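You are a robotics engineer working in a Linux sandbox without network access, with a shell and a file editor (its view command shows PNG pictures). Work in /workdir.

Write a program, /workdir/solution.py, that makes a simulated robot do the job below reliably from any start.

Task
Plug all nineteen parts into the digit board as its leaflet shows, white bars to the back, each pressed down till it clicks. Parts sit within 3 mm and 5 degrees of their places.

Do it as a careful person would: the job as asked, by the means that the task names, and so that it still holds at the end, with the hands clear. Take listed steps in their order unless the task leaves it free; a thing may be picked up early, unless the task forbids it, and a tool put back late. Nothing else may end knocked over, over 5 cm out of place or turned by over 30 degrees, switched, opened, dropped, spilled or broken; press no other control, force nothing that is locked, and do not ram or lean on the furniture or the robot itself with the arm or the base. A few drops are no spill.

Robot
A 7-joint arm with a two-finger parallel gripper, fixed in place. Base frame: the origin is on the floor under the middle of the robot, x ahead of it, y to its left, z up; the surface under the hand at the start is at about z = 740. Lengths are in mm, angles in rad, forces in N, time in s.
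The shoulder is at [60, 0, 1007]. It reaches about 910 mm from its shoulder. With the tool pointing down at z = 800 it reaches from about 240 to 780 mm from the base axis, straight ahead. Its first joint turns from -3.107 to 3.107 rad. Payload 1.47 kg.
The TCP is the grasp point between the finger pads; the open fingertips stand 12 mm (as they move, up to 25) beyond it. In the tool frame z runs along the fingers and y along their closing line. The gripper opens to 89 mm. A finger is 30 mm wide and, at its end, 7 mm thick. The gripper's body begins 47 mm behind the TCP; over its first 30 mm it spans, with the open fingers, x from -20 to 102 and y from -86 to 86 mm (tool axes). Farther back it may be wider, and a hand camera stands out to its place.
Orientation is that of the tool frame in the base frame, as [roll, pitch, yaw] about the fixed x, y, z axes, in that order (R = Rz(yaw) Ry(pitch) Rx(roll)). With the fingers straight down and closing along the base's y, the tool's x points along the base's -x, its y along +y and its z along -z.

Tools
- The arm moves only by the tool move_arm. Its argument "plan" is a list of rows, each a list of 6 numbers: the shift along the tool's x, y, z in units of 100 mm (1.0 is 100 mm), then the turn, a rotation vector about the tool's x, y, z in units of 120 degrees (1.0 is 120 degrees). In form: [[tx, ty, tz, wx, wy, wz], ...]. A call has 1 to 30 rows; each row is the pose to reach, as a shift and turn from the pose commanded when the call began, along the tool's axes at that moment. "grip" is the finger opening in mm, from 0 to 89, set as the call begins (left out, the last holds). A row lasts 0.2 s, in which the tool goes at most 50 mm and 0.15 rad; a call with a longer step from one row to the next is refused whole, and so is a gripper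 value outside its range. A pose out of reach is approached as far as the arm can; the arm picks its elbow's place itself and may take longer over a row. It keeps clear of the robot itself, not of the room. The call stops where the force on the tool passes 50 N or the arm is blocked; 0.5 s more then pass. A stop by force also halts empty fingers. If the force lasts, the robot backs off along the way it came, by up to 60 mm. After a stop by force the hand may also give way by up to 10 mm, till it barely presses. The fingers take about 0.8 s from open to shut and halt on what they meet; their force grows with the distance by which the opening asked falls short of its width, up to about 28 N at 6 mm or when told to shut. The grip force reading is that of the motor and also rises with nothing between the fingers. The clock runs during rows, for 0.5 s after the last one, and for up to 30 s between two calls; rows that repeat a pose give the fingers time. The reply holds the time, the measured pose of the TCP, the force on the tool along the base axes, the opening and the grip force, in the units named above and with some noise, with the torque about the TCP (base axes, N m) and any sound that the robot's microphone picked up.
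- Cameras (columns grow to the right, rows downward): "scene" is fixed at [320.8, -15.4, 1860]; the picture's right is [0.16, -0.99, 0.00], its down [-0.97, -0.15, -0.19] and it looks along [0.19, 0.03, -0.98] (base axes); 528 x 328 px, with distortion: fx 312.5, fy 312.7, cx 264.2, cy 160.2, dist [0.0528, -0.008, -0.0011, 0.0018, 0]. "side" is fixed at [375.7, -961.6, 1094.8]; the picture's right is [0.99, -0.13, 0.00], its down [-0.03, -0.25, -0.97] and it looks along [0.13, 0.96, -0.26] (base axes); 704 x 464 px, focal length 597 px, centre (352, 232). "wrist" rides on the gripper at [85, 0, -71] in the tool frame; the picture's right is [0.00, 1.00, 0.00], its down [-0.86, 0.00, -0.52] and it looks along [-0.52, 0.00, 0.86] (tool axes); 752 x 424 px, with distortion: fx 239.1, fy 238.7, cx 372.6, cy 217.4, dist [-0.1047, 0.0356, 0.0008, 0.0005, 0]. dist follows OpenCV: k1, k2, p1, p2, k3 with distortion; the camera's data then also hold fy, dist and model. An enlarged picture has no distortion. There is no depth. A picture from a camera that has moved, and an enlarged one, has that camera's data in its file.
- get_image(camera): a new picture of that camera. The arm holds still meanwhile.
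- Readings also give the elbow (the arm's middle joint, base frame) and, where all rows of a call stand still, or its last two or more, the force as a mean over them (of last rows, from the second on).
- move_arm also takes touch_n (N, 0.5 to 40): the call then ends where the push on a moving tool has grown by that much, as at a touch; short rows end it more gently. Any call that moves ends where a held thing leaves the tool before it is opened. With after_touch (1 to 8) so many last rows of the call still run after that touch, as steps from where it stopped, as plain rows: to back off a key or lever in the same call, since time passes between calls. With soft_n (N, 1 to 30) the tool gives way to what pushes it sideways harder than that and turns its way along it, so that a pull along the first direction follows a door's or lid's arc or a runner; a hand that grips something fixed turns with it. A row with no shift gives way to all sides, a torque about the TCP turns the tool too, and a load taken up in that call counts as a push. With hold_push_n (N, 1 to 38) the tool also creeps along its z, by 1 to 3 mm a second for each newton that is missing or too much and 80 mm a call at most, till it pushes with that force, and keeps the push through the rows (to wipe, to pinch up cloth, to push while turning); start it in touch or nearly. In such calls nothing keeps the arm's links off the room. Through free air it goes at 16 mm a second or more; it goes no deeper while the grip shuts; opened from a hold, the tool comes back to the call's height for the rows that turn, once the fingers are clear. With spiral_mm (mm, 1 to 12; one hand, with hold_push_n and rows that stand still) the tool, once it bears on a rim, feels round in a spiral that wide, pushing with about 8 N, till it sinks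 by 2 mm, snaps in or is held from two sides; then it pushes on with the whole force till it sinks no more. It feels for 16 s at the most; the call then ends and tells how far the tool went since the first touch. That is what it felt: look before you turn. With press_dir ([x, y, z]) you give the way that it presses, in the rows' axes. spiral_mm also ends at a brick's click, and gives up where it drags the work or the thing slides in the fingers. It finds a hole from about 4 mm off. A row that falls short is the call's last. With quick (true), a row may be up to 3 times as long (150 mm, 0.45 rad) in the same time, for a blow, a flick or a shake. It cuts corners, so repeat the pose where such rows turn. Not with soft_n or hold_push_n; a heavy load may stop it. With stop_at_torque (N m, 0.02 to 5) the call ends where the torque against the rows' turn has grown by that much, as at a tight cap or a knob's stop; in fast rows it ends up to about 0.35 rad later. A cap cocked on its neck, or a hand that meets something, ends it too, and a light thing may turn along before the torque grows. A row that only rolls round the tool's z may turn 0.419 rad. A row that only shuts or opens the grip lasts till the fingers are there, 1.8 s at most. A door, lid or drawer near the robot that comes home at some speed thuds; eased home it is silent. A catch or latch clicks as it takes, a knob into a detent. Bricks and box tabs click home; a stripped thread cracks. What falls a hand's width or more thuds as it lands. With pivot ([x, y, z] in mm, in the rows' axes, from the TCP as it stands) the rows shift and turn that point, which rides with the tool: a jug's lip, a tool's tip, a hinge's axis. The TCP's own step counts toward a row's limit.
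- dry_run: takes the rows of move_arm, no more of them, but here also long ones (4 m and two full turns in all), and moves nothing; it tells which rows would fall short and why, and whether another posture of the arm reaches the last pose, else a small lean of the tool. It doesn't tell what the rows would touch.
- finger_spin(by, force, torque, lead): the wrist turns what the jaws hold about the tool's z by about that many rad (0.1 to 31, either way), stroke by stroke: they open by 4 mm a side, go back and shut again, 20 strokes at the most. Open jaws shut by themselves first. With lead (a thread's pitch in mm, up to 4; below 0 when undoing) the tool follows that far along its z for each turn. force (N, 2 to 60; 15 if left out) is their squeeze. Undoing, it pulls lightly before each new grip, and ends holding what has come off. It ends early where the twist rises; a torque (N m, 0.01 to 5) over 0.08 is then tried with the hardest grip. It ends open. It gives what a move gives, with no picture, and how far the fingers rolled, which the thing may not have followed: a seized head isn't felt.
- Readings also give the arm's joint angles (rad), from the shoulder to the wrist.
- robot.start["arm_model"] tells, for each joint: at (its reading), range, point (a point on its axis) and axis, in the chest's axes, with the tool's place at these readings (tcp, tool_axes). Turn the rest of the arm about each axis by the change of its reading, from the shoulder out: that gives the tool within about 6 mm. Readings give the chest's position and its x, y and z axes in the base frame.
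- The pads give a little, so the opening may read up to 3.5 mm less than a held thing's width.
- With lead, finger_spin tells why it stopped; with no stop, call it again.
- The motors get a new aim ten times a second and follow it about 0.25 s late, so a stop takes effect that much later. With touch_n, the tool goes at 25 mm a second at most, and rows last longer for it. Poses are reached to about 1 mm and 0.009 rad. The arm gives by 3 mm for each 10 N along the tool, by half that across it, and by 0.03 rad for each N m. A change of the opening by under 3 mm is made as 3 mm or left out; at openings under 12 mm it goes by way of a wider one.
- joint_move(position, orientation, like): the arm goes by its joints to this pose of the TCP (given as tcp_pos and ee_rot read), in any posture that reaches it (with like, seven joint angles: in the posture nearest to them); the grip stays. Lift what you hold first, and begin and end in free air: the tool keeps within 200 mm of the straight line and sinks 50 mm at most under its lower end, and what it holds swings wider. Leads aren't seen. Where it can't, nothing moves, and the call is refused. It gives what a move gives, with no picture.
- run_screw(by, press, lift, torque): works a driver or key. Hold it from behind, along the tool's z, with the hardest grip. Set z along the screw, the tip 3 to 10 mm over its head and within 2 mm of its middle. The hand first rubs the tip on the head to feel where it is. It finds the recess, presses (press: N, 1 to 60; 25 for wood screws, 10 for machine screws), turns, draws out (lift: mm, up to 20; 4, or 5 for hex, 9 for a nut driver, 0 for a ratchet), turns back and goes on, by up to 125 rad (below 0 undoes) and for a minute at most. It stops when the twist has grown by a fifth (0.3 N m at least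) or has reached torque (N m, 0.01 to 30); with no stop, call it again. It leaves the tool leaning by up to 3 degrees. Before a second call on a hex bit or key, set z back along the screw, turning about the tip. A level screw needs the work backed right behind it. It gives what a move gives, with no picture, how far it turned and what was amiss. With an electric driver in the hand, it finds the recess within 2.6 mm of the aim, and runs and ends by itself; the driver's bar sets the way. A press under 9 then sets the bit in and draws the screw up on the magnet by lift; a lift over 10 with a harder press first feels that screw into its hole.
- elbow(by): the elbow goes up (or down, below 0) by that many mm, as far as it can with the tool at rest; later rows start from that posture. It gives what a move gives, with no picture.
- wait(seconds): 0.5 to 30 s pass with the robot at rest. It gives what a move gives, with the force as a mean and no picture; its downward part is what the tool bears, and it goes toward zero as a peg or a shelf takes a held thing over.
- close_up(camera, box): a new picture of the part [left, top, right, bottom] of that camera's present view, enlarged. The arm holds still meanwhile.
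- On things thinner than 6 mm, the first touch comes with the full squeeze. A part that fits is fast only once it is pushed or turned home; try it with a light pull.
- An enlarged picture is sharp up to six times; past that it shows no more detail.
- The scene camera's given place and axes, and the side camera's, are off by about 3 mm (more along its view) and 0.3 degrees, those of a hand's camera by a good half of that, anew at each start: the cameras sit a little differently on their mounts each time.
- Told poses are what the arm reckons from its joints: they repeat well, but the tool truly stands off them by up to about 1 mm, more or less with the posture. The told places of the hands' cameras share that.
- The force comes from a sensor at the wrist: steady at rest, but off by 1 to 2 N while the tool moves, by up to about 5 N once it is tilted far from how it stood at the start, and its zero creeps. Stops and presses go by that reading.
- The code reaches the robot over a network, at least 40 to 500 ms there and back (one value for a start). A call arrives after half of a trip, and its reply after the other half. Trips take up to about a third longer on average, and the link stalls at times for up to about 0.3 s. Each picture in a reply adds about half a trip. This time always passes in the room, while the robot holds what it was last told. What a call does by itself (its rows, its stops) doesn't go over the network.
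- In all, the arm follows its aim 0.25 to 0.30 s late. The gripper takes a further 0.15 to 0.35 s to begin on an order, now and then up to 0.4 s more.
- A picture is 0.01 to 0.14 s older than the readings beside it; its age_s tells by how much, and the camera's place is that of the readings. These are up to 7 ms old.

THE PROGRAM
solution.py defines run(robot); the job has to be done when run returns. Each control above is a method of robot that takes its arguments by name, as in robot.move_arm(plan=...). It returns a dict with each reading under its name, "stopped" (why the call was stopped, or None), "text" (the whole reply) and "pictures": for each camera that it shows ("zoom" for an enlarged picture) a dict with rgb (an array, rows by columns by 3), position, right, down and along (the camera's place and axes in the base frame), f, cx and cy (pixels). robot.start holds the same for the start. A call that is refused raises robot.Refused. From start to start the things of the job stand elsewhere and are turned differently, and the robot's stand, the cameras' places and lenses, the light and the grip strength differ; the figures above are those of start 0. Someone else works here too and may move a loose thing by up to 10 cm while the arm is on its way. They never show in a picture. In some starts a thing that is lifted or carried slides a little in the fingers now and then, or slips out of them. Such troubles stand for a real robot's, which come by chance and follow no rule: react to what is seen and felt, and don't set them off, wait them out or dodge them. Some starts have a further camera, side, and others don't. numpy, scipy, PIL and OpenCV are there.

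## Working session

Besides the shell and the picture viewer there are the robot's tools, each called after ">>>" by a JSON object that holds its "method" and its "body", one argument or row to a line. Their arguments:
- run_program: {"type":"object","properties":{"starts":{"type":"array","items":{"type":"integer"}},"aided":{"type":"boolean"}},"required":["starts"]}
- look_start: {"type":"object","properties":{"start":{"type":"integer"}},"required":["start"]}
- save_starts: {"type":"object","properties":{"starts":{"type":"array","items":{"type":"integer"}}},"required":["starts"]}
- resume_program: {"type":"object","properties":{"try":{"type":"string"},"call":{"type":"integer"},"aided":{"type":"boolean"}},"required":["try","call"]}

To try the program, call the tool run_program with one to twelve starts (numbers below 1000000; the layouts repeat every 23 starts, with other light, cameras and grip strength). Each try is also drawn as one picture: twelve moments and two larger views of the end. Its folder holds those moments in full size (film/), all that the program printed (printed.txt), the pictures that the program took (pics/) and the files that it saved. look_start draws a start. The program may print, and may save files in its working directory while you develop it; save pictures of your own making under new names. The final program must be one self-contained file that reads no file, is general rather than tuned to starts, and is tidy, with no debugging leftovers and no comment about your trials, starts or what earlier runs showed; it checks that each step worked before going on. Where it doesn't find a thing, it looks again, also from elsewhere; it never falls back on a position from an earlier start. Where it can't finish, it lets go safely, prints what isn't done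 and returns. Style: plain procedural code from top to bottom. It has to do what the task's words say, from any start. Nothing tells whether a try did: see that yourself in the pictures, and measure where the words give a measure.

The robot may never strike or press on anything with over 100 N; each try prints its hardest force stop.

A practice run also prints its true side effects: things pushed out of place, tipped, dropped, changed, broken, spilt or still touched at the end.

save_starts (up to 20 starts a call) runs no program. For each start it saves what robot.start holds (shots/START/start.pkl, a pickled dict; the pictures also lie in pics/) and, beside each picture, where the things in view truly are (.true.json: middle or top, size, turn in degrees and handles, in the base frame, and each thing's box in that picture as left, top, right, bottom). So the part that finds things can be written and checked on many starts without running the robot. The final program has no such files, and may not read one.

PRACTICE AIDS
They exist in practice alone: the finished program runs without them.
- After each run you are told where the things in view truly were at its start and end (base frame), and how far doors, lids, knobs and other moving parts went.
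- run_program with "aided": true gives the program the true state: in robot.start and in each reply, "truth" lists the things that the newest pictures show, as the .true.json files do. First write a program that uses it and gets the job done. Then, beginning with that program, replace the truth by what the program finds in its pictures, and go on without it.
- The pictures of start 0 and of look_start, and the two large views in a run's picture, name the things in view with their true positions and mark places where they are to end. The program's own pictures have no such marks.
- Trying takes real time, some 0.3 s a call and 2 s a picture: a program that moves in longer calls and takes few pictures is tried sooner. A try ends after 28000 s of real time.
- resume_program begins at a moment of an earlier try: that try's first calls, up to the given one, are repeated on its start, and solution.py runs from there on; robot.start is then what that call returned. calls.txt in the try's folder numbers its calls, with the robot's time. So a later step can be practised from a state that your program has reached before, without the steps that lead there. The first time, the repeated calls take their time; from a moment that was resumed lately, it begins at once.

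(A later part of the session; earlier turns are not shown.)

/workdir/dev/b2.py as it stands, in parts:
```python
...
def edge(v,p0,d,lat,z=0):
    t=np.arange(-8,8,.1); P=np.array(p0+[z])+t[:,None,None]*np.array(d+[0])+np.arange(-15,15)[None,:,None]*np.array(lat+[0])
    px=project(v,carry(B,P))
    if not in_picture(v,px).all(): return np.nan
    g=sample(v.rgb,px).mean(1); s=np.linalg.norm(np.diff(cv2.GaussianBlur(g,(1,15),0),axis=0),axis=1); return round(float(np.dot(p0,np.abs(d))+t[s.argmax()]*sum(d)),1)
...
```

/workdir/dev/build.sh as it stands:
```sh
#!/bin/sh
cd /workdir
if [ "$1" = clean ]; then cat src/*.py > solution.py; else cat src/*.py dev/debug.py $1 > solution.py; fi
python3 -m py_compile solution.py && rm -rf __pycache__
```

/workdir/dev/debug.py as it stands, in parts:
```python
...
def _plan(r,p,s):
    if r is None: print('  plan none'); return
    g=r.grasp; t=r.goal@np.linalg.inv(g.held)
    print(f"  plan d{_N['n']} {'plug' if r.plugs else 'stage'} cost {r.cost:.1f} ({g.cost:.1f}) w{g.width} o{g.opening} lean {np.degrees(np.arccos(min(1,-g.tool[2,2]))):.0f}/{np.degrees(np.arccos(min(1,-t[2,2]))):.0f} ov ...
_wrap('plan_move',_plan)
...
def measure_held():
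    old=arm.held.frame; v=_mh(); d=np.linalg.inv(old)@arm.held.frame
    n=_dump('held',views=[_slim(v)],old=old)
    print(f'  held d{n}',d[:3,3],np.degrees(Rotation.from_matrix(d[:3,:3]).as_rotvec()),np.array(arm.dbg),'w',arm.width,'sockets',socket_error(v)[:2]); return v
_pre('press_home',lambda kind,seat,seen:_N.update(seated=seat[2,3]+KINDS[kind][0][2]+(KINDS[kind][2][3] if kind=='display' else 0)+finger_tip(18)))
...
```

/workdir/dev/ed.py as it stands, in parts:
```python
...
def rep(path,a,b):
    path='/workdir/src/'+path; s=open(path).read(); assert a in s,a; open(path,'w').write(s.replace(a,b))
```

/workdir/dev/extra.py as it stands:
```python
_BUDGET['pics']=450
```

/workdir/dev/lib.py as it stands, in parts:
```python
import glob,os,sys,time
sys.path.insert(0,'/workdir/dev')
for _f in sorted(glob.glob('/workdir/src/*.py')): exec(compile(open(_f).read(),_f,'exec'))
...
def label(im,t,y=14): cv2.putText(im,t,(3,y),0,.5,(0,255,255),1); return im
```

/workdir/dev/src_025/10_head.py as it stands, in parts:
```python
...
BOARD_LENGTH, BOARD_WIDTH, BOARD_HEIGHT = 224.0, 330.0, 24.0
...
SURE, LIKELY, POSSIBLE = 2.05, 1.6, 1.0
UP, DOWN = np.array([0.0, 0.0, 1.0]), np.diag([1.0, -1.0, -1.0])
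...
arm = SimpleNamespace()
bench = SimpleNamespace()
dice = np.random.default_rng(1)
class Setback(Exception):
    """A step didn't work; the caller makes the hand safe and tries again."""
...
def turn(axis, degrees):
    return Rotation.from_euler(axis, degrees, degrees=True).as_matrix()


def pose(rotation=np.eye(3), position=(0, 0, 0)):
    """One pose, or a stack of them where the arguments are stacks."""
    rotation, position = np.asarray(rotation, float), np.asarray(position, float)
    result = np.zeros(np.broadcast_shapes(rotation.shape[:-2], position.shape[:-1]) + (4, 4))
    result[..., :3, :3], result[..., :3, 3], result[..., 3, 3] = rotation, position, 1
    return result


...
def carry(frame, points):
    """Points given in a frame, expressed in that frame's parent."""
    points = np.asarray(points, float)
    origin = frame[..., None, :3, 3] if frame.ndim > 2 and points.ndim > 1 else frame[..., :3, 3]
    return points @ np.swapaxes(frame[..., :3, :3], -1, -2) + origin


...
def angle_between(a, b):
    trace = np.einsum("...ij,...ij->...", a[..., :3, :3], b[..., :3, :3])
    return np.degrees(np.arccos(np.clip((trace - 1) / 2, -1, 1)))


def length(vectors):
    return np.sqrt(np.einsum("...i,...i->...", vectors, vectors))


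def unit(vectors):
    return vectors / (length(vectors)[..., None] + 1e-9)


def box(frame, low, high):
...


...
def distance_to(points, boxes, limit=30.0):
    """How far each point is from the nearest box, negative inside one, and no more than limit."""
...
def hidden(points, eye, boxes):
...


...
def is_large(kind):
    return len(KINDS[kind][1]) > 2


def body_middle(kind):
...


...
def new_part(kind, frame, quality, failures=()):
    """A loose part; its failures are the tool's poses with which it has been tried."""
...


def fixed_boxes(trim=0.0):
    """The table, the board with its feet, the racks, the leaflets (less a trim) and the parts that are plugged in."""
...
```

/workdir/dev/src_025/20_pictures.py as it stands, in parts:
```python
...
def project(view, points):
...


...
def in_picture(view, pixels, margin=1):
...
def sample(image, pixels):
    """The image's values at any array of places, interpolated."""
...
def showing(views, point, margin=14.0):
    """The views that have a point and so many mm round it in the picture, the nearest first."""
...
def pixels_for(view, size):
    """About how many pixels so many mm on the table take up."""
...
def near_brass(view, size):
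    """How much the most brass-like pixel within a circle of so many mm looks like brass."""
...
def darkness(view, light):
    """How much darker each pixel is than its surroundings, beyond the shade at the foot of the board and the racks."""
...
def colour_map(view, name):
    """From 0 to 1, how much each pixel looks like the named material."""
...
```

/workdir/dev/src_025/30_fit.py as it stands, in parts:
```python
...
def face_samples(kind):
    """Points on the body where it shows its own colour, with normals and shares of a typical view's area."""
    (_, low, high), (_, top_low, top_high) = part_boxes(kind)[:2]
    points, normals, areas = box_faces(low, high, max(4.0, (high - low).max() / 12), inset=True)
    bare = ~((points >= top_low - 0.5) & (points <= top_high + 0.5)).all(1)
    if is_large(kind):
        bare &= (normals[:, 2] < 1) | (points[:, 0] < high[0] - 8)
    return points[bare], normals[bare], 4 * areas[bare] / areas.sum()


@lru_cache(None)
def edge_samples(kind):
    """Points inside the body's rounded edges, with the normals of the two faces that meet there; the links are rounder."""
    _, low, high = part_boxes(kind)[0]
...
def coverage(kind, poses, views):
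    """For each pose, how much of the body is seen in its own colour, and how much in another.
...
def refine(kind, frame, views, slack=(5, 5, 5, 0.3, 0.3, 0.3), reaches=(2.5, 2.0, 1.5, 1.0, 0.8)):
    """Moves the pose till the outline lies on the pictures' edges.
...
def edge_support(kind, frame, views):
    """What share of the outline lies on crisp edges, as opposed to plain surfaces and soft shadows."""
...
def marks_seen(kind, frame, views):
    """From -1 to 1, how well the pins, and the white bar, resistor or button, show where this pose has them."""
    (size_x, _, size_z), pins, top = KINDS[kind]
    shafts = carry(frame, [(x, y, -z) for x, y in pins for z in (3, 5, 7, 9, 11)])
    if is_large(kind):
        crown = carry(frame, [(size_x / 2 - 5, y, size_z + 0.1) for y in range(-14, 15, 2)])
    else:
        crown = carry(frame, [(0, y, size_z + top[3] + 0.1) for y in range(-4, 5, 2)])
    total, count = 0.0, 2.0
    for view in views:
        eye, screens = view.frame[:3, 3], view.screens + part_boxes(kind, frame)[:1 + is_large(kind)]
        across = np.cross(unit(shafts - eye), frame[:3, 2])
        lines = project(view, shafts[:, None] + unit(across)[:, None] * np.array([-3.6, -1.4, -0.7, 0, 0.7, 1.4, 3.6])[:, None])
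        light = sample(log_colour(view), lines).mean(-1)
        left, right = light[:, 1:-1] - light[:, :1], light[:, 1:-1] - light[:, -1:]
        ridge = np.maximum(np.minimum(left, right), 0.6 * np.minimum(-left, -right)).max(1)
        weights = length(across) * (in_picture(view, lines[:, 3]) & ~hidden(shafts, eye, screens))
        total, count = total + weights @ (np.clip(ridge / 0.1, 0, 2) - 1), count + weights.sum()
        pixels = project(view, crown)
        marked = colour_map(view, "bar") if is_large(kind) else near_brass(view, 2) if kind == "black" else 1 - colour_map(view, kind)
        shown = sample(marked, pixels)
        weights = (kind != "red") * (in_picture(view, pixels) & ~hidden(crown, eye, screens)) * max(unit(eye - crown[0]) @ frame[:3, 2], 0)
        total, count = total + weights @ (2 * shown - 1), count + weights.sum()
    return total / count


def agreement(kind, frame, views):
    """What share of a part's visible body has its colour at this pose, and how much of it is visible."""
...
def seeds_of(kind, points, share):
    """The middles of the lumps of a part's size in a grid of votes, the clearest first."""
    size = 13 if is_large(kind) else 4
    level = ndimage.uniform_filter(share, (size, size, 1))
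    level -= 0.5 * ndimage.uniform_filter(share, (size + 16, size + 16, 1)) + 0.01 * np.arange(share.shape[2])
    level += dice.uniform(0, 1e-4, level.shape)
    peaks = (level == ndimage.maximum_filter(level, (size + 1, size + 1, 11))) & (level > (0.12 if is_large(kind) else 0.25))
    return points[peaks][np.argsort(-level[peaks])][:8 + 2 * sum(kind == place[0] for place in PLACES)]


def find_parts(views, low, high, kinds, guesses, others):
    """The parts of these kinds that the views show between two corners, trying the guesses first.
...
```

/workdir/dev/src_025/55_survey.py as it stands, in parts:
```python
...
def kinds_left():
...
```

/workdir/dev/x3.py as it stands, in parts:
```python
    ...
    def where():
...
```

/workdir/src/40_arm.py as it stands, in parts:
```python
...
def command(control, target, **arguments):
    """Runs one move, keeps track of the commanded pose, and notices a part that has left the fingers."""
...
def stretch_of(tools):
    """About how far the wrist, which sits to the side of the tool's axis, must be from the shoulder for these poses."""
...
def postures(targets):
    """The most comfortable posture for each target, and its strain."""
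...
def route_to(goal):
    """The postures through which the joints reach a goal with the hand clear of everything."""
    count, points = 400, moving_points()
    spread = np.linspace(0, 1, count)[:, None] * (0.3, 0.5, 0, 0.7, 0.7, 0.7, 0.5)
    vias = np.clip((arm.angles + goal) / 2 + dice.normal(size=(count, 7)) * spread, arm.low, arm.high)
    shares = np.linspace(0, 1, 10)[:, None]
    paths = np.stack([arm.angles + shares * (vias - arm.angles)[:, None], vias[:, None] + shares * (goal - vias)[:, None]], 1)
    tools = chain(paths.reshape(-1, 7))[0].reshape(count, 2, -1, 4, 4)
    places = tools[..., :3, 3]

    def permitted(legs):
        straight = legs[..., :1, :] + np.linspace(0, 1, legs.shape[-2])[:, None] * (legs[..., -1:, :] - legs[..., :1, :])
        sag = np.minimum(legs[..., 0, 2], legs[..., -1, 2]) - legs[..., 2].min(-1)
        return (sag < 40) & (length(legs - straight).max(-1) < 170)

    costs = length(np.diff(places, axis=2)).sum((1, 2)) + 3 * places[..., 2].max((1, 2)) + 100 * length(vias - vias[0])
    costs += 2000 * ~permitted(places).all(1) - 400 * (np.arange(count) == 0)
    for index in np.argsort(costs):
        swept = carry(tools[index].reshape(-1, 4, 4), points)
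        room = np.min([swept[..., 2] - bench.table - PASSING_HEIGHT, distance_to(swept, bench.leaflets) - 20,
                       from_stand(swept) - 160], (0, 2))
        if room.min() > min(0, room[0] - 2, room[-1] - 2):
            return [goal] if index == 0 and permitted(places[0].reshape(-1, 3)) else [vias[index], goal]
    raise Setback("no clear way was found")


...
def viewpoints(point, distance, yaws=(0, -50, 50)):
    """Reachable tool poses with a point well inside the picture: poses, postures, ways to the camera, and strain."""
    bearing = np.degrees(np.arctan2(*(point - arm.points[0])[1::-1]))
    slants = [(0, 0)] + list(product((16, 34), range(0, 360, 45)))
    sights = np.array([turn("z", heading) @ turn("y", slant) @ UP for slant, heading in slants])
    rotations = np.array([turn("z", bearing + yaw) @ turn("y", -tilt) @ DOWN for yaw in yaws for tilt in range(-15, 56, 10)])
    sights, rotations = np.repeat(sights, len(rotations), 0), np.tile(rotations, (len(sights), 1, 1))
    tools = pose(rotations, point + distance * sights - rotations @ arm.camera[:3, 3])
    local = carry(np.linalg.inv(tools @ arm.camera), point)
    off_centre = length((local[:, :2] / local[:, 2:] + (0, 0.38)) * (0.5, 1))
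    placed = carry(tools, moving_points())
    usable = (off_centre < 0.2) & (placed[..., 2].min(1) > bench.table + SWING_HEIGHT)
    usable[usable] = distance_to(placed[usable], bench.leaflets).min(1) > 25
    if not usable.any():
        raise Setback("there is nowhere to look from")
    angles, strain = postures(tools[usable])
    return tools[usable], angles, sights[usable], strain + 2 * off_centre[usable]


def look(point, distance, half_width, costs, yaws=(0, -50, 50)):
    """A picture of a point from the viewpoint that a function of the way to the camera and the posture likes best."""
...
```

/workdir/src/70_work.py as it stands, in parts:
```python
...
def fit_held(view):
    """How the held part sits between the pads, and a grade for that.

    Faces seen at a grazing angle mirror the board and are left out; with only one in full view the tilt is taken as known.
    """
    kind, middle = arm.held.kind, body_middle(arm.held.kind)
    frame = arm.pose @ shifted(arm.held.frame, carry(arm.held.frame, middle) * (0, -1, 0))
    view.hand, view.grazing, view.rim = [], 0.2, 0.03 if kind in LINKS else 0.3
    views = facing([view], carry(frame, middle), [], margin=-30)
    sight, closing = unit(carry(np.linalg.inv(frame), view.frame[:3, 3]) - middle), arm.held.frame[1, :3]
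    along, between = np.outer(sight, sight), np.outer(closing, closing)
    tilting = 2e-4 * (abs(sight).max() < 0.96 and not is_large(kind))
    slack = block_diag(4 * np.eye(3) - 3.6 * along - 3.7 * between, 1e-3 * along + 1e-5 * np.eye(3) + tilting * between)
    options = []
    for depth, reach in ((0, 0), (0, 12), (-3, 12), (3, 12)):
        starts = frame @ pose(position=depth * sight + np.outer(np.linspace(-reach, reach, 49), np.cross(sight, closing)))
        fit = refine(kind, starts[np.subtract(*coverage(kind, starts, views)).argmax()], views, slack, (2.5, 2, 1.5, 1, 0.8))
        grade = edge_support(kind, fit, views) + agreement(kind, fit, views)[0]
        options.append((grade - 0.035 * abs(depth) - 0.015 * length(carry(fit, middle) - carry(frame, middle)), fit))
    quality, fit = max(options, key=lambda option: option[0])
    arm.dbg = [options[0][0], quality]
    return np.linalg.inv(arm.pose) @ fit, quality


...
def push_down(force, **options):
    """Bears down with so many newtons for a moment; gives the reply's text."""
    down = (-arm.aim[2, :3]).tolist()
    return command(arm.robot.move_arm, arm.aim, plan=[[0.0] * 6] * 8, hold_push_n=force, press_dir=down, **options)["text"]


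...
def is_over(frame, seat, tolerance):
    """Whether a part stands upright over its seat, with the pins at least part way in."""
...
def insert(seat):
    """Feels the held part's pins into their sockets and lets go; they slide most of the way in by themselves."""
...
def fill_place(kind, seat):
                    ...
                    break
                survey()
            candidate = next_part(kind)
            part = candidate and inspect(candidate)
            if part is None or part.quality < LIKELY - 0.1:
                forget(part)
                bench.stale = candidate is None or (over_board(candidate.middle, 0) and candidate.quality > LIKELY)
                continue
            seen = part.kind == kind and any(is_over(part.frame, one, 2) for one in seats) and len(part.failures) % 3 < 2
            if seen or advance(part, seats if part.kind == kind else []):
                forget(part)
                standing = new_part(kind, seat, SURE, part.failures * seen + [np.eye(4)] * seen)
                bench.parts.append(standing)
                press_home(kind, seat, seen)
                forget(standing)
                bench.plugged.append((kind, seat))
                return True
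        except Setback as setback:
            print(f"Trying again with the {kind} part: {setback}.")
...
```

```bash
cd /workdir && awk 'length>120{print FILENAME":"FNR":"length": "$0}' src/*.py; python3 -m pyflakes --version; python3 -m pycodestyle --version
```

```text
src/10_head.py:153:122:         near = np.flatnonzero((z < middle[2] + span[2]) & (abs(x - middle[0]) < span[0]) & (abs(y - middle[1]) < span[1]))
src/10_head.py:228:121:     return bool((abs(carry(np.linalg.inv(bench.board), point)[:2]) - margin < (BOARD_LENGTH / 2, BOARD_WIDTH / 2)).all())
src/10_head.py:233:132:     return SimpleNamespace(kind=kind, frame=frame, middle=carry(frame, body_middle(kind)), quality=quality, failures=list(failures))
src/10_head.py:240:131:             + [box(board, (a * x, b * 125, -40), (a * (x + 20), b * 149, 4 - BOARD_HEIGHT)) for a, b in product((-1, 1), repeat=2)]
src/20_pictures.py:55:136:     return [views[k] for k in np.argsort(ranges) if in_picture(views[k], project(views[k], point), margin * views[k].focal / ranges[k])]
src/20_pictures.py:108:133:     shade = sum(0.7 * np.exp(-np.maximum(distance_to(met, [wall], 40), 0) / 10) for wall in walls) * (met[..., 2] < bench.table + 19)
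src/20_pictures.py:127:141:             "black": lambda: [(darkness(view, light) - 0.36) / 0.25, (np.clip(-light - 0.45, 0.3, 0.55) + near_brass(view, 3) - tint) / 0.1],
src/20_pictures.py:128:137:             "brass": lambda: [(g - ndimage.grey_opening(g, pixels_for(view, 6)) - 0.35) / 0.15, (warm - 0.28) / 0.1, (0.1 - rust) / 0.1],
src/20_pictures.py:132:126:             "thing": lambda: [np.maximum(tint - 0.25, np.minimum(light - 0.25, g - ndimage.grey_opening(g, 55) - 0.3)) / 0.1],
src/30_fit.py:18:123:     """Points inside the body's rounded edges, with the normals of the two faces that meet there; the links are rounder."""
src/30_fit.py:35:123:     points, facets = np.vstack([points.T, np.ones(len(points))]).astype(np.float32), (normals.T * areas).astype(np.float32)
src/30_fit.py:42:125:         u, v, depth = (np.swapaxes(lens @ local, 0, 1).astype(np.float32).reshape(-1, 4) @ points).reshape(3, len(poses), -1)
src/30_fit.py:50:121:             right += np.clip(sight[:, 2], 0, 0.4) * sum(sample(near_brass(view, size), strip).mean(1) for size in (2, 6))
src/30_fit.py:83:123:     """Across each outline point, at offsets up to reach mm: the picture's slope, and how well the colours suit an edge."""
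src/30_fit.py:113:128:             found = offsets[best] + (offsets[1] - offsets[0]) * np.clip((a - c) / np.minimum(2 * (a - 2 * b + c), -1e-9), -1, 1)
src/30_fit.py:131:126:         peak = ((slope - 1.5 * np.minimum(slope[:, :1], slope[:, -1:])) * np.sqrt(suits))[:, abs(offsets) <= tolerance].max(1)
src/30_fit.py:150:128:         lines = project(view, shafts[:, None] + unit(across)[:, None] * np.array([-3.6, -1.4, -0.7, 0, 0.7, 1.4, 3.6])[:, None])
src/30_fit.py:157:134:         marked = colour_map(view, "bar") if is_large(kind) else near_brass(view, 2) if kind == "black" else 1 - colour_map(view, kind)
src/30_fit.py:159:139:         weights = (kind != "red") * (in_picture(view, pixels) & ~hidden(crown, eye, screens)) * max(unit(eye - crown[0]) @ frame[:3, 2], 0)
src/30_fit.py:176:125:     fill, support, marks = agreement(kind, frame, views)[0], edge_support(kind, frame, views), marks_seen(kind, frame, views)
src/30_fit.py:197:132:     twists = np.pi * (np.eye(4, 3, -1) if is_large(kind) else np.outer(np.arange(0, 4, 1 if kind == "green" else 2) / 2, (0, 1, 0)))
src/30_fit.py:216:123:         middles = seed + np.outer((heights - seed[2]) / sight[2], sight) + dice.normal(size=(len(heights), 3)) * spread[:3]
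src/30_fit.py:249:125:     peaks = (level == ndimage.maximum_filter(level, (size + 1, size + 1, 11))) & (level > (0.12 if is_large(kind) else 0.25))
src/30_fit.py:273:124:     axes = np.arange(low[0], high[0], 4.0), np.arange(low[1], high[1], 4.0), bench.table + np.array([7, 14, 22, 31, 42, 54])
src/40_arm.py:81:122:     strain = (np.maximum(0.2 * twisted, 3 * twisted - 4.5) + 2 * abs(angles[:, 2]) + 3 * np.maximum(0.25 - room, 0).sum(1)
src/40_arm.py:166:126:     paths = np.stack([arm.angles + shares * (vias - arm.angles)[:, None], vias[:, None] + shares * (goal - vias)[:, None]], 1)
src/40_arm.py:171:121:         straight = legs[..., :1, :] + np.linspace(0, 1, legs.shape[-2])[:, None] * (legs[..., -1:, :] - legs[..., :1, :])
src/40_arm.py:201:126:             if command(arm.robot.joint_move, tool, position=place, orientation=orientation, like=posture.tolist())["stopped"]:
src/40_arm.py:243:125:     rotations = np.array([turn("z", bearing + yaw) @ turn("y", -tilt) @ DOWN for yaw in yaws for tilt in range(-15, 56, 10)])
src/50_board.py:55:122:         errors = [(project(view, carry(frame, sockets)) - pixels).ravel() for view, (sockets, pixels) in zip(views, seen)]
src/50_board.py:70:125:     colours = np.vstack([sample(view.rgb, project(view, points))[in_picture(view, project(view, points))] for view in views])
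src/50_board.py:89:127:     for yaw, sight in ((0, (0, 0, 1)), (80, (0, 0.3, 0.95)), (-80, (0, -0.3, 0.95)), (0, (-0.5, 0, 0.85)), (0, (0.4, 0, 0.9))):
src/55_survey.py:28:125:         step[2:-2] = (light[4:] - light[:-4]) * ndimage.maximum_filter1d(sample(colour_map(view, "paper"), pixels), 3, 0)[4:]
src/55_survey.py:49:127:     blobs, count = ndimage.label(ndimage.binary_opening((shares[0] > 0.7) & (distance_to(points, known) > 4), np.ones((3, 3))))
src/55_survey.py:63:127:     for x, ys in ((-260, (-270, 0, 270)), (-110, (380, 125, -125, -380)), (40, (-270, 0, 270)), (180, (380, 125, -125, -380))):
src/55_survey.py:65:128:             views += look(carry(bench.board, (x + jitter[0], y + jitter[1], -BOARD_HEIGHT)), 340, 215, from_above, (0, -25, 25))
src/55_survey.py:77:121:     bench.parts = find_parts(views, low, high, kinds_left(), [part for part in bench.parts if part.quality > LIKELY], [])
src/55_survey.py:82:125:     """Measures a part and its neighbours from close by, from two to four sides; gives it anew, or None if it isn't there."""
src/55_survey.py:111:121:     """Brings the list of parts up to date round the point that the views aim at; gives the best one of a part's kind."""
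src/55_survey.py:112:132:     shown = [old for old in bench.parts if old is part or (length(old.middle - point) < 55 and len(showing(views, old.middle)) > 1)]
src/55_survey.py:116:126:     found = find_parts(views, point[:2] - 60, point[:2] + 60, kinds, guesses, [old for old in others if old.quality > LIKELY])
src/60_plan.py:7:123:     """A part's width along a closing direction, and poses of the tool in its frame with turn numbers, costs and overhangs.
src/60_plan.py:50:121:     """The cost of coming close to things with these points of the tool: infinite for fixed ones, high for loose ones."""
src/60_plan.py:54:124:     return (np.where(hard < 0, np.inf, 0.35 * (2 - hard) ** 2) + 0.5 * (2 - np.maximum(soft, 0)) + (soft < 0) * (14 - soft))
src/60_plan.py:87:128:         order = np.argsort(costs + 0.12 * np.minimum(overhang, 8.5) + np.maximum(stretch_of(tools) - 630, 0) / 15 - linkage / 2)
src/60_plan.py:98:123:         grasps += [SimpleNamespace(tool=tool, angles=posture, cost=cost, width=width, least=least, opening=width + 2 * gap,
src/60_plan.py:100:129:                    for tool, posture, cost, short in zip(both, angles, costs[best] + extra, overhang[best]) if np.isfinite(cost)]
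src/60_plan.py:105:123:     """The best grasps by the corners or pins, in any level direction; they only serve to take a part to a better place."""
src/60_plan.py:142:138:         goals += [(frame, price + extra + dice.uniform(0, max(len(part.failures) - 1, 0.01))) for frame, (_, extra) in zip(frames, rests)]
src/60_plan.py:151:121:     """The tool's poses that bring a held part to its goals, lifted till the fingers clear the surface; and the lifts."""
src/60_plan.py:170:125:         awkward = 0.6 * (1 + tools[:, 2, 2]) + 0.05 * max(0, slant - 40) if is_large(part.kind) else 0.1 * max(0, slant - 40)
src/60_plan.py:222:126:     ways = np.array([turn("z", heading) @ (reach, 0, 0) for reach in (25, 45, 70, 100, 140) for heading in range(0, 360, 10)])
src/60_plan.py:226:130:              + 6 * (distance_to(surface + ways[:, None], fixed).min(1) > 3) + dice.uniform(0, 0.5 * len(part.failures), len(ways))
src/70_work.py:52:123:     Faces seen at a grazing angle mirror the board and are left out; with only one in full view the tilt is taken as known.
src/70_work.py:64:122:         starts = frame @ pose(position=depth * sight + np.outer(np.linspace(-reach, reach, 49), np.cross(sight, closing)))
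src/70_work.py:65:125:         fit = refine(kind, starts[np.subtract(*coverage(kind, starts, views)).argmax()], views, slack, (2.5, 2, 1.5, 1, 0.8))
src/70_work.py:93:123:     return command(arm.robot.move_arm, arm.aim, plan=[[0.0] * 6] * 8, hold_push_n=force, press_dir=down, **options)["text"]
src/70_work.py:116:123:     """Lowers the tool to a pose; where the pins bear on the rims, it pushes, then feels round. Tells whether they sank."""
src/70_work.py:135:122:         if lift > 10.5 or tool[2, 2] > -np.cos(np.radians(67)) or distance_to(carry(tool, hand), fixed_boxes()).min() < 0:
src/70_work.py:257:121:             seen = part.kind == kind and any(is_over(part.frame, one, 2) for one in seats) and len(part.failures) % 3 < 2
python3.13: No module named pyflakes
python3.13: No module named pycodestyle
```

```bash
cd /workdir && cp -r src dev/src_027pre && cat > /tmp/e2.py <<'EOF'
import sys; sys.path.insert(0,'/workdir/dev')
from ed import *
F='10_head.py'
rep(F,'''        near = np.flatnonzero((z < middle[2] + span[2]) & (abs(x - middle[0]) < span[0]) & (abs(y - middle[1]) < span[1]))
''','''        around = (abs(x - middle[0]) < span[0]) & (abs(y - middle[1]) < span[1])
        near = np.flatnonzero(around & (z < middle[2] + span[2]))
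''')
rep(F,'''    return bool((abs(carry(np.linalg.inv(bench.board), point)[:2]) - margin < (BOARD_LENGTH / 2, BOARD_WIDTH / 2)).all())
''','''    x, y, _ = abs(carry(np.linalg.inv(bench.board), point))
    return bool(x < BOARD_LENGTH / 2 + margin and y < BOARD_WIDTH / 2 + margin)
''')
rep(F,'''    return SimpleNamespace(kind=kind, frame=frame, middle=carry(frame, body_middle(kind)), quality=quality, failures=list(failures))
''','''    middle = carry(frame, body_middle(kind))
    return SimpleNamespace(kind=kind, frame=frame, middle=middle, quality=quality, failures=list(failures))
''')
rep(F,'''            + [box(board, (a * x, b * 125, -40), (a * (x + 20), b * 149, 4 - BOARD_HEIGHT)) for a, b in product((-1, 1), repeat=2)]
''','''            + [box(board, (a * x, b * 125, -40), (a * (x + 20), b * 149, 4 - BOARD_HEIGHT))
               for a, b in product((-1, 1), repeat=2)]
''')
F='20_pictures.py'
rep(F,'''    return [views[k] for k in np.argsort(ranges) if in_picture(views[k], project(views[k], point), margin * views[k].focal / ranges[k])]
''','''    return [views[k] for k in np.argsort(ranges)
            if in_picture(views[k], project(views[k], point), margin * views[k].focal / ranges[k])]
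''')
rep(F,'''    shade = sum(0.7 * np.exp(-np.maximum(distance_to(met, [wall], 40), 0) / 10) for wall in walls) * (met[..., 2] < bench.table + 19)
''','''    shade = sum(0.7 * np.exp(-np.maximum(distance_to(met, [wall], 40), 0) / 10) for wall in walls)
    shade *= met[..., 2] < bench.table + 19
''')
rep(F,'''            "black": lambda: [(darkness(view, light) - 0.36) / 0.25, (np.clip(-light - 0.45, 0.3, 0.55) + near_brass(view, 3) - tint) / 0.1],
            "brass": lambda: [(g - ndimage.grey_opening(g, pixels_for(view, 6)) - 0.35) / 0.15, (warm - 0.28) / 0.1, (0.1 - rust) / 0.1],
''','''            "black": lambda: [(darkness(view, light) - 0.36) / 0.25,
                              (np.clip(-light - 0.45, 0.3, 0.55) + near_brass(view, 3) - tint) / 0.1],
            "brass": lambda: [(g - ndimage.grey_opening(g, pixels_for(view, 6)) - 0.35) / 0.15,
                              (warm - 0.28) / 0.1, (0.1 - rust) / 0.1],
''')
rep(F,'''            "thing": lambda: [np.maximum(tint - 0.25, np.minimum(light - 0.25, g - ndimage.grey_opening(g, 55) - 0.3)) / 0.1],
''','''            "thing": lambda: [np.maximum(tint - 0.25,
                                         np.minimum(light - 0.25, g - ndimage.grey_opening(g, 55) - 0.3)) / 0.1],
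''')
F='30_fit.py'
rep(F,'''"""Points inside the body's rounded edges, with the normals of the two faces that meet there; the links are rounder."""''',
'''"""Points inside the body's rounded edges, with the normals of the two faces that meet there; links are rounder."""''')
rep(F,'''    points, facets = np.vstack([points.T, np.ones(len(points))]).astype(np.float32), (normals.T * areas).astype(np.float32)
''','''    points = np.vstack([points.T, np.ones(len(points))]).astype(np.float32)
    facets = (normals.T * areas).astype(np.float32)
''')
rep(F,'''        u, v, depth = (np.swapaxes(lens @ local, 0, 1).astype(np.float32).reshape(-1, 4) @ points).reshape(3, len(poses), -1)
''','''        projections = np.swapaxes(lens @ local, 0, 1).astype(np.float32).reshape(-1, 4)
        u, v, depth = (projections @ points).reshape(3, len(poses), -1)
''')
rep(F,'''            right += np.clip(sight[:, 2], 0, 0.4) * sum(sample(near_brass(view, size), strip).mean(1) for size in (2, 6))
''','''            brass = sum(sample(near_brass(view, size), strip).mean(1) for size in (2, 6))
            right += np.clip(sight[:, 2], 0, 0.4) * brass
''')
rep(F,'''"""Across each outline point, at offsets up to reach mm: the picture's slope, and how well the colours suit an edge."""''',
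'''"""Across each outline point, up to reach mm off: the picture's slope, and how well the colours suit an edge."""''')
rep(F,'''            found = offsets[best] + (offsets[1] - offsets[0]) * np.clip((a - c) / np.minimum(2 * (a - 2 * b + c), -1e-9), -1, 1)
''','''            summit = np.clip((a - c) / np.minimum(2 * (a - 2 * b + c), -1e-9), -1, 1)
            found = offsets[best] + (offsets[1] - offsets[0]) * summit
''')
rep(F,'''        peak = ((slope - 1.5 * np.minimum(slope[:, :1], slope[:, -1:])) * np.sqrt(suits))[:, abs(offsets) <= tolerance].max(1)
''','''        excess = slope - 1.5 * np.minimum(slope[:, :1], slope[:, -1:])
        peak = (excess * np.sqrt(suits))[:, abs(offsets) <= tolerance].max(1)
''')
rep(F,'''        lines = project(view, shafts[:, None] + unit(across)[:, None] * np.array([-3.6, -1.4, -0.7, 0, 0.7, 1.4, 3.6])[:, None])
''','''        lines = project(view, shafts[:, None] + unit(across)[:, None] * offsets[:, None])
''')
rep(F,'''    total, count = 0.0, 2.0
''','''    total, count, offsets = 0.0, 2.0, np.array([-3.6, -1.4, -0.7, 0, 0.7, 1.4, 3.6])
''')
rep(F,'''        marked = colour_map(view, "bar") if is_large(kind) else near_brass(view, 2) if kind == "black" else 1 - colour_map(view, kind)
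        shown = sample(marked, pixels)
        weights = (kind != "red") * (in_picture(view, pixels) & ~hidden(crown, eye, screens)) * max(unit(eye - crown[0]) @ frame[:3, 2], 0)
        total, count = total + weights @ (2 * shown - 1), count + weights.sum()
''','''        if is_large(kind):
            marked = colour_map(view, "bar")
        else:
            marked = near_brass(view, 2) if kind == "black" else 1 - colour_map(view, kind)
        face_on = (kind != "red") * max(unit(eye - crown[0]) @ frame[:3, 2], 0)
        weights = face_on * (in_picture(view, pixels) & ~hidden(crown, eye, screens))
        total, count = total + weights @ (2 * sample(marked, pixels) - 1), count + weights.sum()
''')
rep(F,'''    fill, support, marks = agreement(kind, frame, views)[0], edge_support(kind, frame, views), marks_seen(kind, frame, views)
    quality = fill + support + 0.4 * marks - 0.08 * max(sunk - 2, afloat - 2, 0)
    return new_part(kind, frame, quality)
''','''    quality = agreement(kind, frame, views)[0] + edge_support(kind, frame, views) + 0.4 * marks_seen(kind, frame, views)
    return new_part(kind, frame, quality - 0.08 * max(sunk - 2, afloat - 2, 0))
''')
rep(F,'''    twists = np.pi * (np.eye(4, 3, -1) if is_large(kind) else np.outer(np.arange(0, 4, 1 if kind == "green" else 2) / 2, (0, 1, 0)))
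''','''    quarters = np.arange(0, 4, 1 if kind == "green" else 2)
    twists = np.pi * (np.eye(4, 3, -1) if is_large(kind) else np.outer(quarters / 2, (0, 1, 0)))
''')
rep(F,'''        middles = seed + np.outer((heights - seed[2]) / sight[2], sight) + dice.normal(size=(len(heights), 3)) * spread[:3]
''','''        middles = seed + np.outer((heights - seed[2]) / sight[2], sight)
        middles += dice.normal(size=middles.shape) * spread[:3]
''')
rep(F,'''    size = 13 if is_large(kind) else 4
''','''    size, least = (13, 0.12) if is_large(kind) else (4, 0.25)
''')
rep(F,'''& (level > (0.12 if is_large(kind) else 0.25))''','''& (level > least)''')
rep(F,'''    axes = np.arange(low[0], high[0], 4.0), np.arange(low[1], high[1], 4.0), bench.table + np.array([7, 14, 22, 31, 42, 54])
''','''    heights = bench.table + np.array([7, 14, 22, 31, 42, 54])
    axes = np.arange(low[0], high[0], 4.0), np.arange(low[1], high[1], 4.0), heights
''')
F='40_arm.py'
rep(F,'''    strain = (np.maximum(0.2 * twisted, 3 * twisted - 4.5) + 2 * abs(angles[:, 2]) + 3 * np.maximum(0.25 - room, 0).sum(1)
              + np.maximum(stretch - 600, 0) / 30 + np.maximum(215 - leeway, 0) / 25 + np.maximum(162 - leeway, 0) / 2)
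''','''    strain = np.maximum(0.2 * twisted, 3 * twisted - 4.5) + 2 * abs(angles[:, 2])
    strain += 3 * np.maximum(0.25 - room, 0).sum(1) + np.maximum(stretch - 600, 0) / 30
    strain += np.maximum(215 - leeway, 0) / 25 + np.maximum(162 - leeway, 0) / 2
''')
rep(F,'''    shares = np.linspace(0, 1, 10)[:, None]
    paths = np.stack([arm.angles + shares * (vias - arm.angles)[:, None], vias[:, None] + shares * (goal - vias)[:, None]], 1)
''','''    shares = np.linspace(0, 1, 10)[:, None]
    paths = np.stack([arm.angles + shares * (vias - arm.angles)[:, None],
                      vias[:, None] + shares * (goal - vias)[:, None]], 1)
''')
rep(F,'''        straight = legs[..., :1, :] + np.linspace(0, 1, legs.shape[-2])[:, None] * (legs[..., -1:, :] - legs[..., :1, :])
''','''        straight = np.linspace(legs[..., 0, :], legs[..., -1, :], legs.shape[-2], axis=-2)
''')
rep(F,'''            if command(arm.robot.joint_move, tool, position=place, orientation=orientation, like=posture.tolist())["stopped"]:
''','''            reply = command(arm.robot.joint_move, tool, position=place, orientation=orientation, like=posture.tolist())
            if reply["stopped"]:
''')
rep(F,'''    rotations = np.array([turn("z", bearing + yaw) @ turn("y", -tilt) @ DOWN for yaw in yaws for tilt in range(-15, 56, 10)])
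''','''    rotations = np.array([turn("z", bearing + yaw) @ turn("y", -tilt) @ DOWN
                          for yaw, tilt in product(yaws, range(-15, 56, 10))])
''')
rep(F,'''    if not usable.any():
        raise Setback("there is nowhere to look from")
    angles, strain = postures(tools[usable])
    return tools[usable], angles, sights[usable], strain + 2 * off_centre[usable]
''','''    angles, strain = postures(tools[usable]) if usable.any() else (np.zeros((0, 7)), np.zeros(0))
    return tools[usable], angles, sights[usable], strain + 2 * off_centre[usable]
''')
F='50_board.py'
rep(F,'''        errors = [(project(view, carry(frame, sockets)) - pixels).ravel() for view, (sockets, pixels) in zip(views, seen)]
''','''        errors = [(project(view, carry(frame, sockets)) - pixels).ravel()
                  for view, (sockets, pixels) in zip(views, seen)]
''')
rep(F,'''    colours = np.vstack([sample(view.rgb, project(view, points))[in_picture(view, project(view, points))] for view in views])
''','''    colours = np.vstack([sample(view.rgb, project(view, points))[in_picture(view, project(view, points))]
                         for view in views])
''')
rep(F,'''    for yaw, sight in ((0, (0, 0, 1)), (80, (0, 0.3, 0.95)), (-80, (0, -0.3, 0.95)), (0, (-0.5, 0, 0.85)), (0, (0.4, 0, 0.9))):
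''','''    sides = (0, 0, 1), (0, 0.3, 0.95), (0, -0.3, 0.95), (-0.5, 0, 0.85), (0.4, 0, 0.9)
    for sight, yaw in zip(sides, (0, 80, -80, 0, 0)):
''')
F='55_survey.py'
rep(F,'''        step[2:-2] = (light[4:] - light[:-4]) * ndimage.maximum_filter1d(sample(colour_map(view, "paper"), pixels), 3, 0)[4:]
''','''        paper = ndimage.maximum_filter1d(sample(colour_map(view, "paper"), pixels), 3, 0)
        step[2:-2] = (light[4:] - light[:-4]) * paper[4:]
''')
rep(F,'''    blobs, count = ndimage.label(ndimage.binary_opening((shares[0] > 0.7) & (distance_to(points, known) > 4), np.ones((3, 3))))
''','''    unexplained = (shares[0] > 0.7) & (distance_to(points, known) > 4)
    blobs, count = ndimage.label(ndimage.binary_opening(unexplained, np.ones((3, 3))))
''')
rep(F,'''    for x, ys in ((-260, (-270, 0, 270)), (-110, (380, 125, -125, -380)), (40, (-270, 0, 270)), (180, (380, 125, -125, -380))):
        for y in ys:
            views += look(carry(bench.board, (x + jitter[0], y + jitter[1], -BOARD_HEIGHT)), 340, 215, from_above, (0, -25, 25))
''','''    for x, ys in zip((-260, -110, 40, 180), [(-270, 0, 270), (380, 125, -125, -380)] * 2):
        for y in ys:
            point = carry(bench.board, (x + jitter[0], y + jitter[1], -BOARD_HEIGHT))
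            views += look(point, 340, 215, from_above, (0, -25, 25))
''')
rep(F,'''    bench.parts = find_parts(views, low, high, kinds_left(), [part for part in bench.parts if part.quality > LIKELY], [])
''','''    guesses = [part for part in bench.parts if part.quality > LIKELY]
    bench.parts = find_parts(views, low, high, kinds_left(), guesses, [])
''')
rep(F,'''"""Measures a part and its neighbours from close by, from two to four sides; gives it anew, or None if it isn't there."""''',
'''"""Measures a part and its neighbours from close by, from two to four sides; gives it anew, or None if it's gone."""''')
rep(F,'''"""Brings the list of parts up to date round the point that the views aim at; gives the best one of a part's kind."""''',
'''"""Renews the list of parts round the point that the views aim at; gives the best one of a part's kind."""''')
rep(F,'''    shown = [old for old in bench.parts if old is part or (length(old.middle - point) < 55 and len(showing(views, old.middle)) > 1)]
''','''    shown = [old for old in bench.parts
             if old is part or (length(old.middle - point) < 55 and len(showing(views, old.middle)) > 1)]
''')
rep(F,'''    found = find_parts(views, point[:2] - 60, point[:2] + 60, kinds, guesses, [old for old in others if old.quality > LIKELY])
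''','''    known = [old for old in others if old.quality > LIKELY]
    found = find_parts(views, point[:2] - 60, point[:2] + 60, kinds, guesses, known)
''')
F='60_plan.py'
rep(F,'''"""A part's width along a closing direction, and poses of the tool in its frame with turn numbers, costs and overhangs.''',
'''"""A part's width along a closing direction, and tool poses in its frame with turn numbers, costs and overhangs.''')
rep(F,'''"""The cost of coming close to things with these points of the tool: infinite for fixed ones, high for loose ones."""''',
'''"""The cost of these points of the tool coming close to things: infinite in fixed ones, high in loose ones."""''')
rep(F,'''    return (np.where(hard < 0, np.inf, 0.35 * (2 - hard) ** 2) + 0.5 * (2 - np.maximum(soft, 0)) + (soft < 0) * (14 - soft))
''','''    return np.where(hard < 0, np.inf, 0.35 * (2 - hard) ** 2) + np.where(soft < 0, 15 - soft, 1 - soft / 2)
''')
rep(F,'''        order = np.argsort(costs + 0.12 * np.minimum(overhang, 8.5) + np.maximum(stretch_of(tools) - 630, 0) / 15 - linkage / 2)
''','''        straining = np.maximum(stretch_of(tools) - 630, 0) / 15
        order = np.argsort(costs + 0.12 * np.minimum(overhang, 8.5) + straining - linkage / 2)
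''')
rep(F,'''        grasps += [SimpleNamespace(tool=tool, angles=posture, cost=cost, width=width, least=least, opening=width + 2 * gap,
                                   held=np.linalg.inv(tool) @ part.frame, pluggable=short <= 8.5, overhang=short)
                   for tool, posture, cost, short in zip(both, angles, costs[best] + extra, overhang[best]) if np.isfinite(cost)]
''','''        for tool, posture, cost, pluggable in zip(both, angles, costs[best] + extra, overhang[best] <= 8.5):
            if np.isfinite(cost):
                grasps.append(SimpleNamespace(tool=tool, held=np.linalg.inv(tool) @ part.frame, angles=posture,
                                              width=width, least=least, opening=width + 2 * gap,
                                              cost=cost, pluggable=pluggable))
''')
rep(F,'''"""The best grasps by the corners or pins, in any level direction; they only serve to take a part to a better place."""''',
'''"""The best grasps by the corners or pins, in any level direction; they only take a part to a better place."""''')
rep(F,'''        goals += [(frame, price + extra + dice.uniform(0, max(len(part.failures) - 1, 0.01))) for frame, (_, extra) in zip(frames, rests)]
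''','''        goals += [(frame, price + extra + dice.uniform(0, max(len(part.failures) - 1, 0.01)))
                  for frame, (_, extra) in zip(frames, rests)]
''')
rep(F,'''"""The tool's poses that bring a held part to its goals, lifted till the fingers clear the surface; and the lifts."""''',
'''"""The tool poses that bring a held part to its goals, lifted till the fingers clear the surface; and the lifts."""''')
rep(F,'''        awkward = 0.6 * (1 + tools[:, 2, 2]) + 0.05 * max(0, slant - 40) if is_large(part.kind) else 0.1 * max(0, slant - 40)
        repeated = sum(2.0 * (angle_between(tools, failed) < 15) for failed in bench.tried)
        costs = grasp.cost + prices + 0.12 * lifts + (prices == 0) * (awkward + repeated + 0.03 * max(0, 16 - slant))
''','''        unseen = (0.05 if is_large(part.kind) else 0.1) * max(0, slant - 40) + 0.03 * max(0, 16 - slant)
        leaning = 0.6 * (1 + tools[:, 2, 2]) * is_large(part.kind)
        repeated = sum(2.0 * (angle_between(tools, failed) < 15) for failed in bench.tried)
        costs = grasp.cost + prices + 0.12 * lifts + (prices == 0) * (unseen + leaning + repeated)
''')
rep(F,'''    ways = np.array([turn("z", heading) @ (reach, 0, 0) for reach in (25, 45, 70, 100, 140) for heading in range(0, 360, 10)])
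''','''    ways = np.vstack([turn("z", np.arange(0, 360, 10)) @ (reach, 0, 0) for reach in (25, 45, 70, 100, 140)])
''')
rep(F,'''             + 6 * (distance_to(surface + ways[:, None], fixed).min(1) > 3) + dice.uniform(0, 0.5 * len(part.failures), len(ways))
''','''             + 6 * (distance_to(surface + ways[:, None], fixed).min(1) > 3)
             + dice.uniform(0, 0.5 * len(part.failures), len(ways))
''')
F='70_work.py'
rep(F,'''    Faces seen at a grazing angle mirror the board and are left out; with only one in full view the tilt is taken as known.
''','''    Faces seen at a grazing angle mirror the board and are left out; with only one in full view, the tilt
    is taken as known.
''')
rep(F,'''        starts = frame @ pose(position=depth * sight + np.outer(np.linspace(-reach, reach, 49), np.cross(sight, closing)))
        fit = refine(kind, starts[np.subtract(*coverage(kind, starts, views)).argmax()], views, slack, (2.5, 2, 1.5, 1, 0.8))
''','''        slides = np.outer(np.linspace(-reach, reach, 49), np.cross(sight, closing))
        starts = frame @ pose(position=depth * sight + slides)
        fit = refine(kind, starts[np.subtract(*coverage(kind, starts, views)).argmax()], views, slack)
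''')
rep(F,'''    arm.dbg = [options[0][0], quality]
''','')
rep(F,'''    down = (-arm.aim[2, :3]).tolist()
    return command(arm.robot.move_arm, arm.aim, plan=[[0.0] * 6] * 8, hold_push_n=force, press_dir=down, **options)["text"]
''','''    still, down = [[0.0] * 6] * 8, (-arm.aim[2, :3]).tolist()
    return command(arm.robot.move_arm, arm.aim, plan=still, hold_push_n=force, press_dir=down, **options)["text"]
''')
rep(F,'''"""Lowers the tool to a pose; where the pins bear on the rims, it pushes, then feels round. Tells whether they sank."""''',
'''"""Lowers the tool to a pose, pushing and feeling round where the pins bear on rims; tells whether they sank."""''')
rep(F,'''        if lift > 10.5 or tool[2, 2] > -np.cos(np.radians(67)) or distance_to(carry(tool, hand), fixed_boxes()).min() < 0:
''','''        clearance = distance_to(carry(tool, hand), fixed_boxes()).min()
        if lift > 10.5 or tool[2, 2] > -np.cos(np.radians(67)) or clearance < 0:
''')
rep(F,'''            seen = part.kind == kind and any(is_over(part.frame, one, 2) for one in seats) and len(part.failures) % 3 < 2
''','''            seen = part.kind == kind and any(is_over(part.frame, one, 2) for one in seats)
            seen = seen and len(part.failures) % 3 < 2
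''')
EOF
python3 /tmp/e2.py && awk 'length>120{print FILENAME":"FNR":"length": "$0}' src/*.py; sed -i 's/,np.array(arm.dbg),/,/; s/ over {g.overhang:.1f}//' dev/debug.py; grep -n "dbg\|overhang" dev/debug.py src/70_work.py
```

```text
(no output)
```

```bash
cd /workdir && OMP_NUM_THREADS=1 timeout 500 python3 dev/p9.py 025_start49 | cut -c1-150 | head -12; grep -h "plan d" runs/025_start49/printed.txt | head -12; sh dev/build.sh dev/extra.py; cp -r src dev/src_027
```

```text
025_start49 3 display plug 0.6(0.6) lean 0/0 x[ 1. -0.  0.] at [ 589. -209.  789.] a[-0.38  0.45 -0.    1.78 -0.    0.91 -0.37] st0.0 stretch 501 2s
025_start49 7 decoder plug 0.7(0.6) lean 0/0 x[ 1. -0. -0.] at [590. -69. 790.] a[-0.13  0.35 -0.    1.94 -0.    0.85 -0.13] st0.0 stretch 467 2s
025_start49 11 beige plug 4.3(3.2) lean 35/55 x[ 0.57 -0.    0.82] at [ 646. -137.  791.] a[-0.41  0.55 -0.01  2.29 -0.55 -0.69  0.19] st0.1 stretch 3
025_start49 15 beige stage 12.4(6.6) lean 40/40 x[-0.65  0.4   0.64] at [380. 173. 769.] a[ 0.21  0.23  0.    2.19  0.48  1.29 -2.65] st0.3 stretch 40
025_start49 17 beige plug 4.5(2.6) lean 35/55 x[ 0.57 -0.    0.82] at [ 621. -137.  791.] a[-0.43  0.51 -0.01  2.38 -0.55 -0.74  0.17] st0.1 stretch 3
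025_start49 21 beige stage 6.2(0.6) lean 0/0 x[0.57 0.82 0.  ] at [ 344. -196.  768.] a[-0.61 -0.2  -0.    2.66 -0.    0.68 -1.57] st0.0 stretch 281 8
025_start49 23 beige plug 3.0(1.8) lean 45/45 x[ 0.71 -0.    0.71] at [ 594. -137.  793.] a[-0.49  0.36  0.    2.4  -0.8  -0.48  0.38] st0.2 stretch 3
025_start49 27 beige plug 2.7(1.6) lean 30/60 x[ 0.5  -0.    0.87] at [ 565. -137.  790.] a[-0.49  0.51 -0.01  2.57 -0.53 -0.99  0.05] st0.1 stretch 3
025_start49 31 beige plug 3.0(1.9) lean 30/60 x[ 0.5  -0.    0.87] at [ 537. -137.  790.] a[-0.54  0.48 -0.01  2.65 -0.55 -1.04  0.01] st0.1 stretch 2
025_start49 35 beige plug 2.9(1.7) lean 35/55 x[ 0.57 -0.    0.82] at [ 509. -137.  791.] a[-0.62  0.36  0.02  2.73 -0.61 -0.92  0.03] st0.2 stretch 2
025_start49 39 beige plug 3.1(1.7) lean 45/45 x[ 0.71 -0.    0.71] at [ 482. -137.  793.] a[-0.67  0.16 -0.    2.76 -0.84 -0.63  0.23] st0.2 stretch 2
025_start49 43 green plug 3.4(1.6) lean 35/55 x[ 0.57 -0.    0.82] at [631.  -7. 791.] a[-0.02  0.46 -0.    2.47 -0.02 -0.75  0.01] st0.0 stretch 335 
  plan d3 plug cost 0.7 (0.6) w44 o53.0 lean 0/0 over 0.0 
  plan d7 plug cost 0.7 (0.6) w42 o51.0 lean 0/0 over 0.0 
  plan d11 plug cost 4.3 (3.2) w32 o41.0 lean 35/55 over 8.2 
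  plan d15 stage cost 12.4 (6.6) w44 o52.0 lean 40/40 over 99.0 [376. 172. 746.]
  plan d17 plug cost 4.5 (2.6) w32 o41.0 lean 35/55 over 8.1 
  plan d21 stage cost 6.4 (0.8) w32 o41.0 lean 10/10 over 11.2 [ 340. -202.  746.]
  plan d23 plug cost 3.0 (1.8) w32 o41.0 lean 45/45 over 6.7 
  plan d27 plug cost 2.7 (1.6) w32 o41.0 lean 30/60 over 7.9 
  plan d31 plug cost 3.0 (1.9) w32 o41.0 lean 30/60 over 7.9 
  plan d35 plug cost 3.2 (1.8) w32 o41.0 lean 45/45 over 6.7 
  plan d39 plug cost 4.1 (1.7) w32 o41.0 lean 45/45 over 6.7 
  plan d43 plug cost 3.4 (1.6) w32 o41.0 lean 35/55 over 4.4 
```

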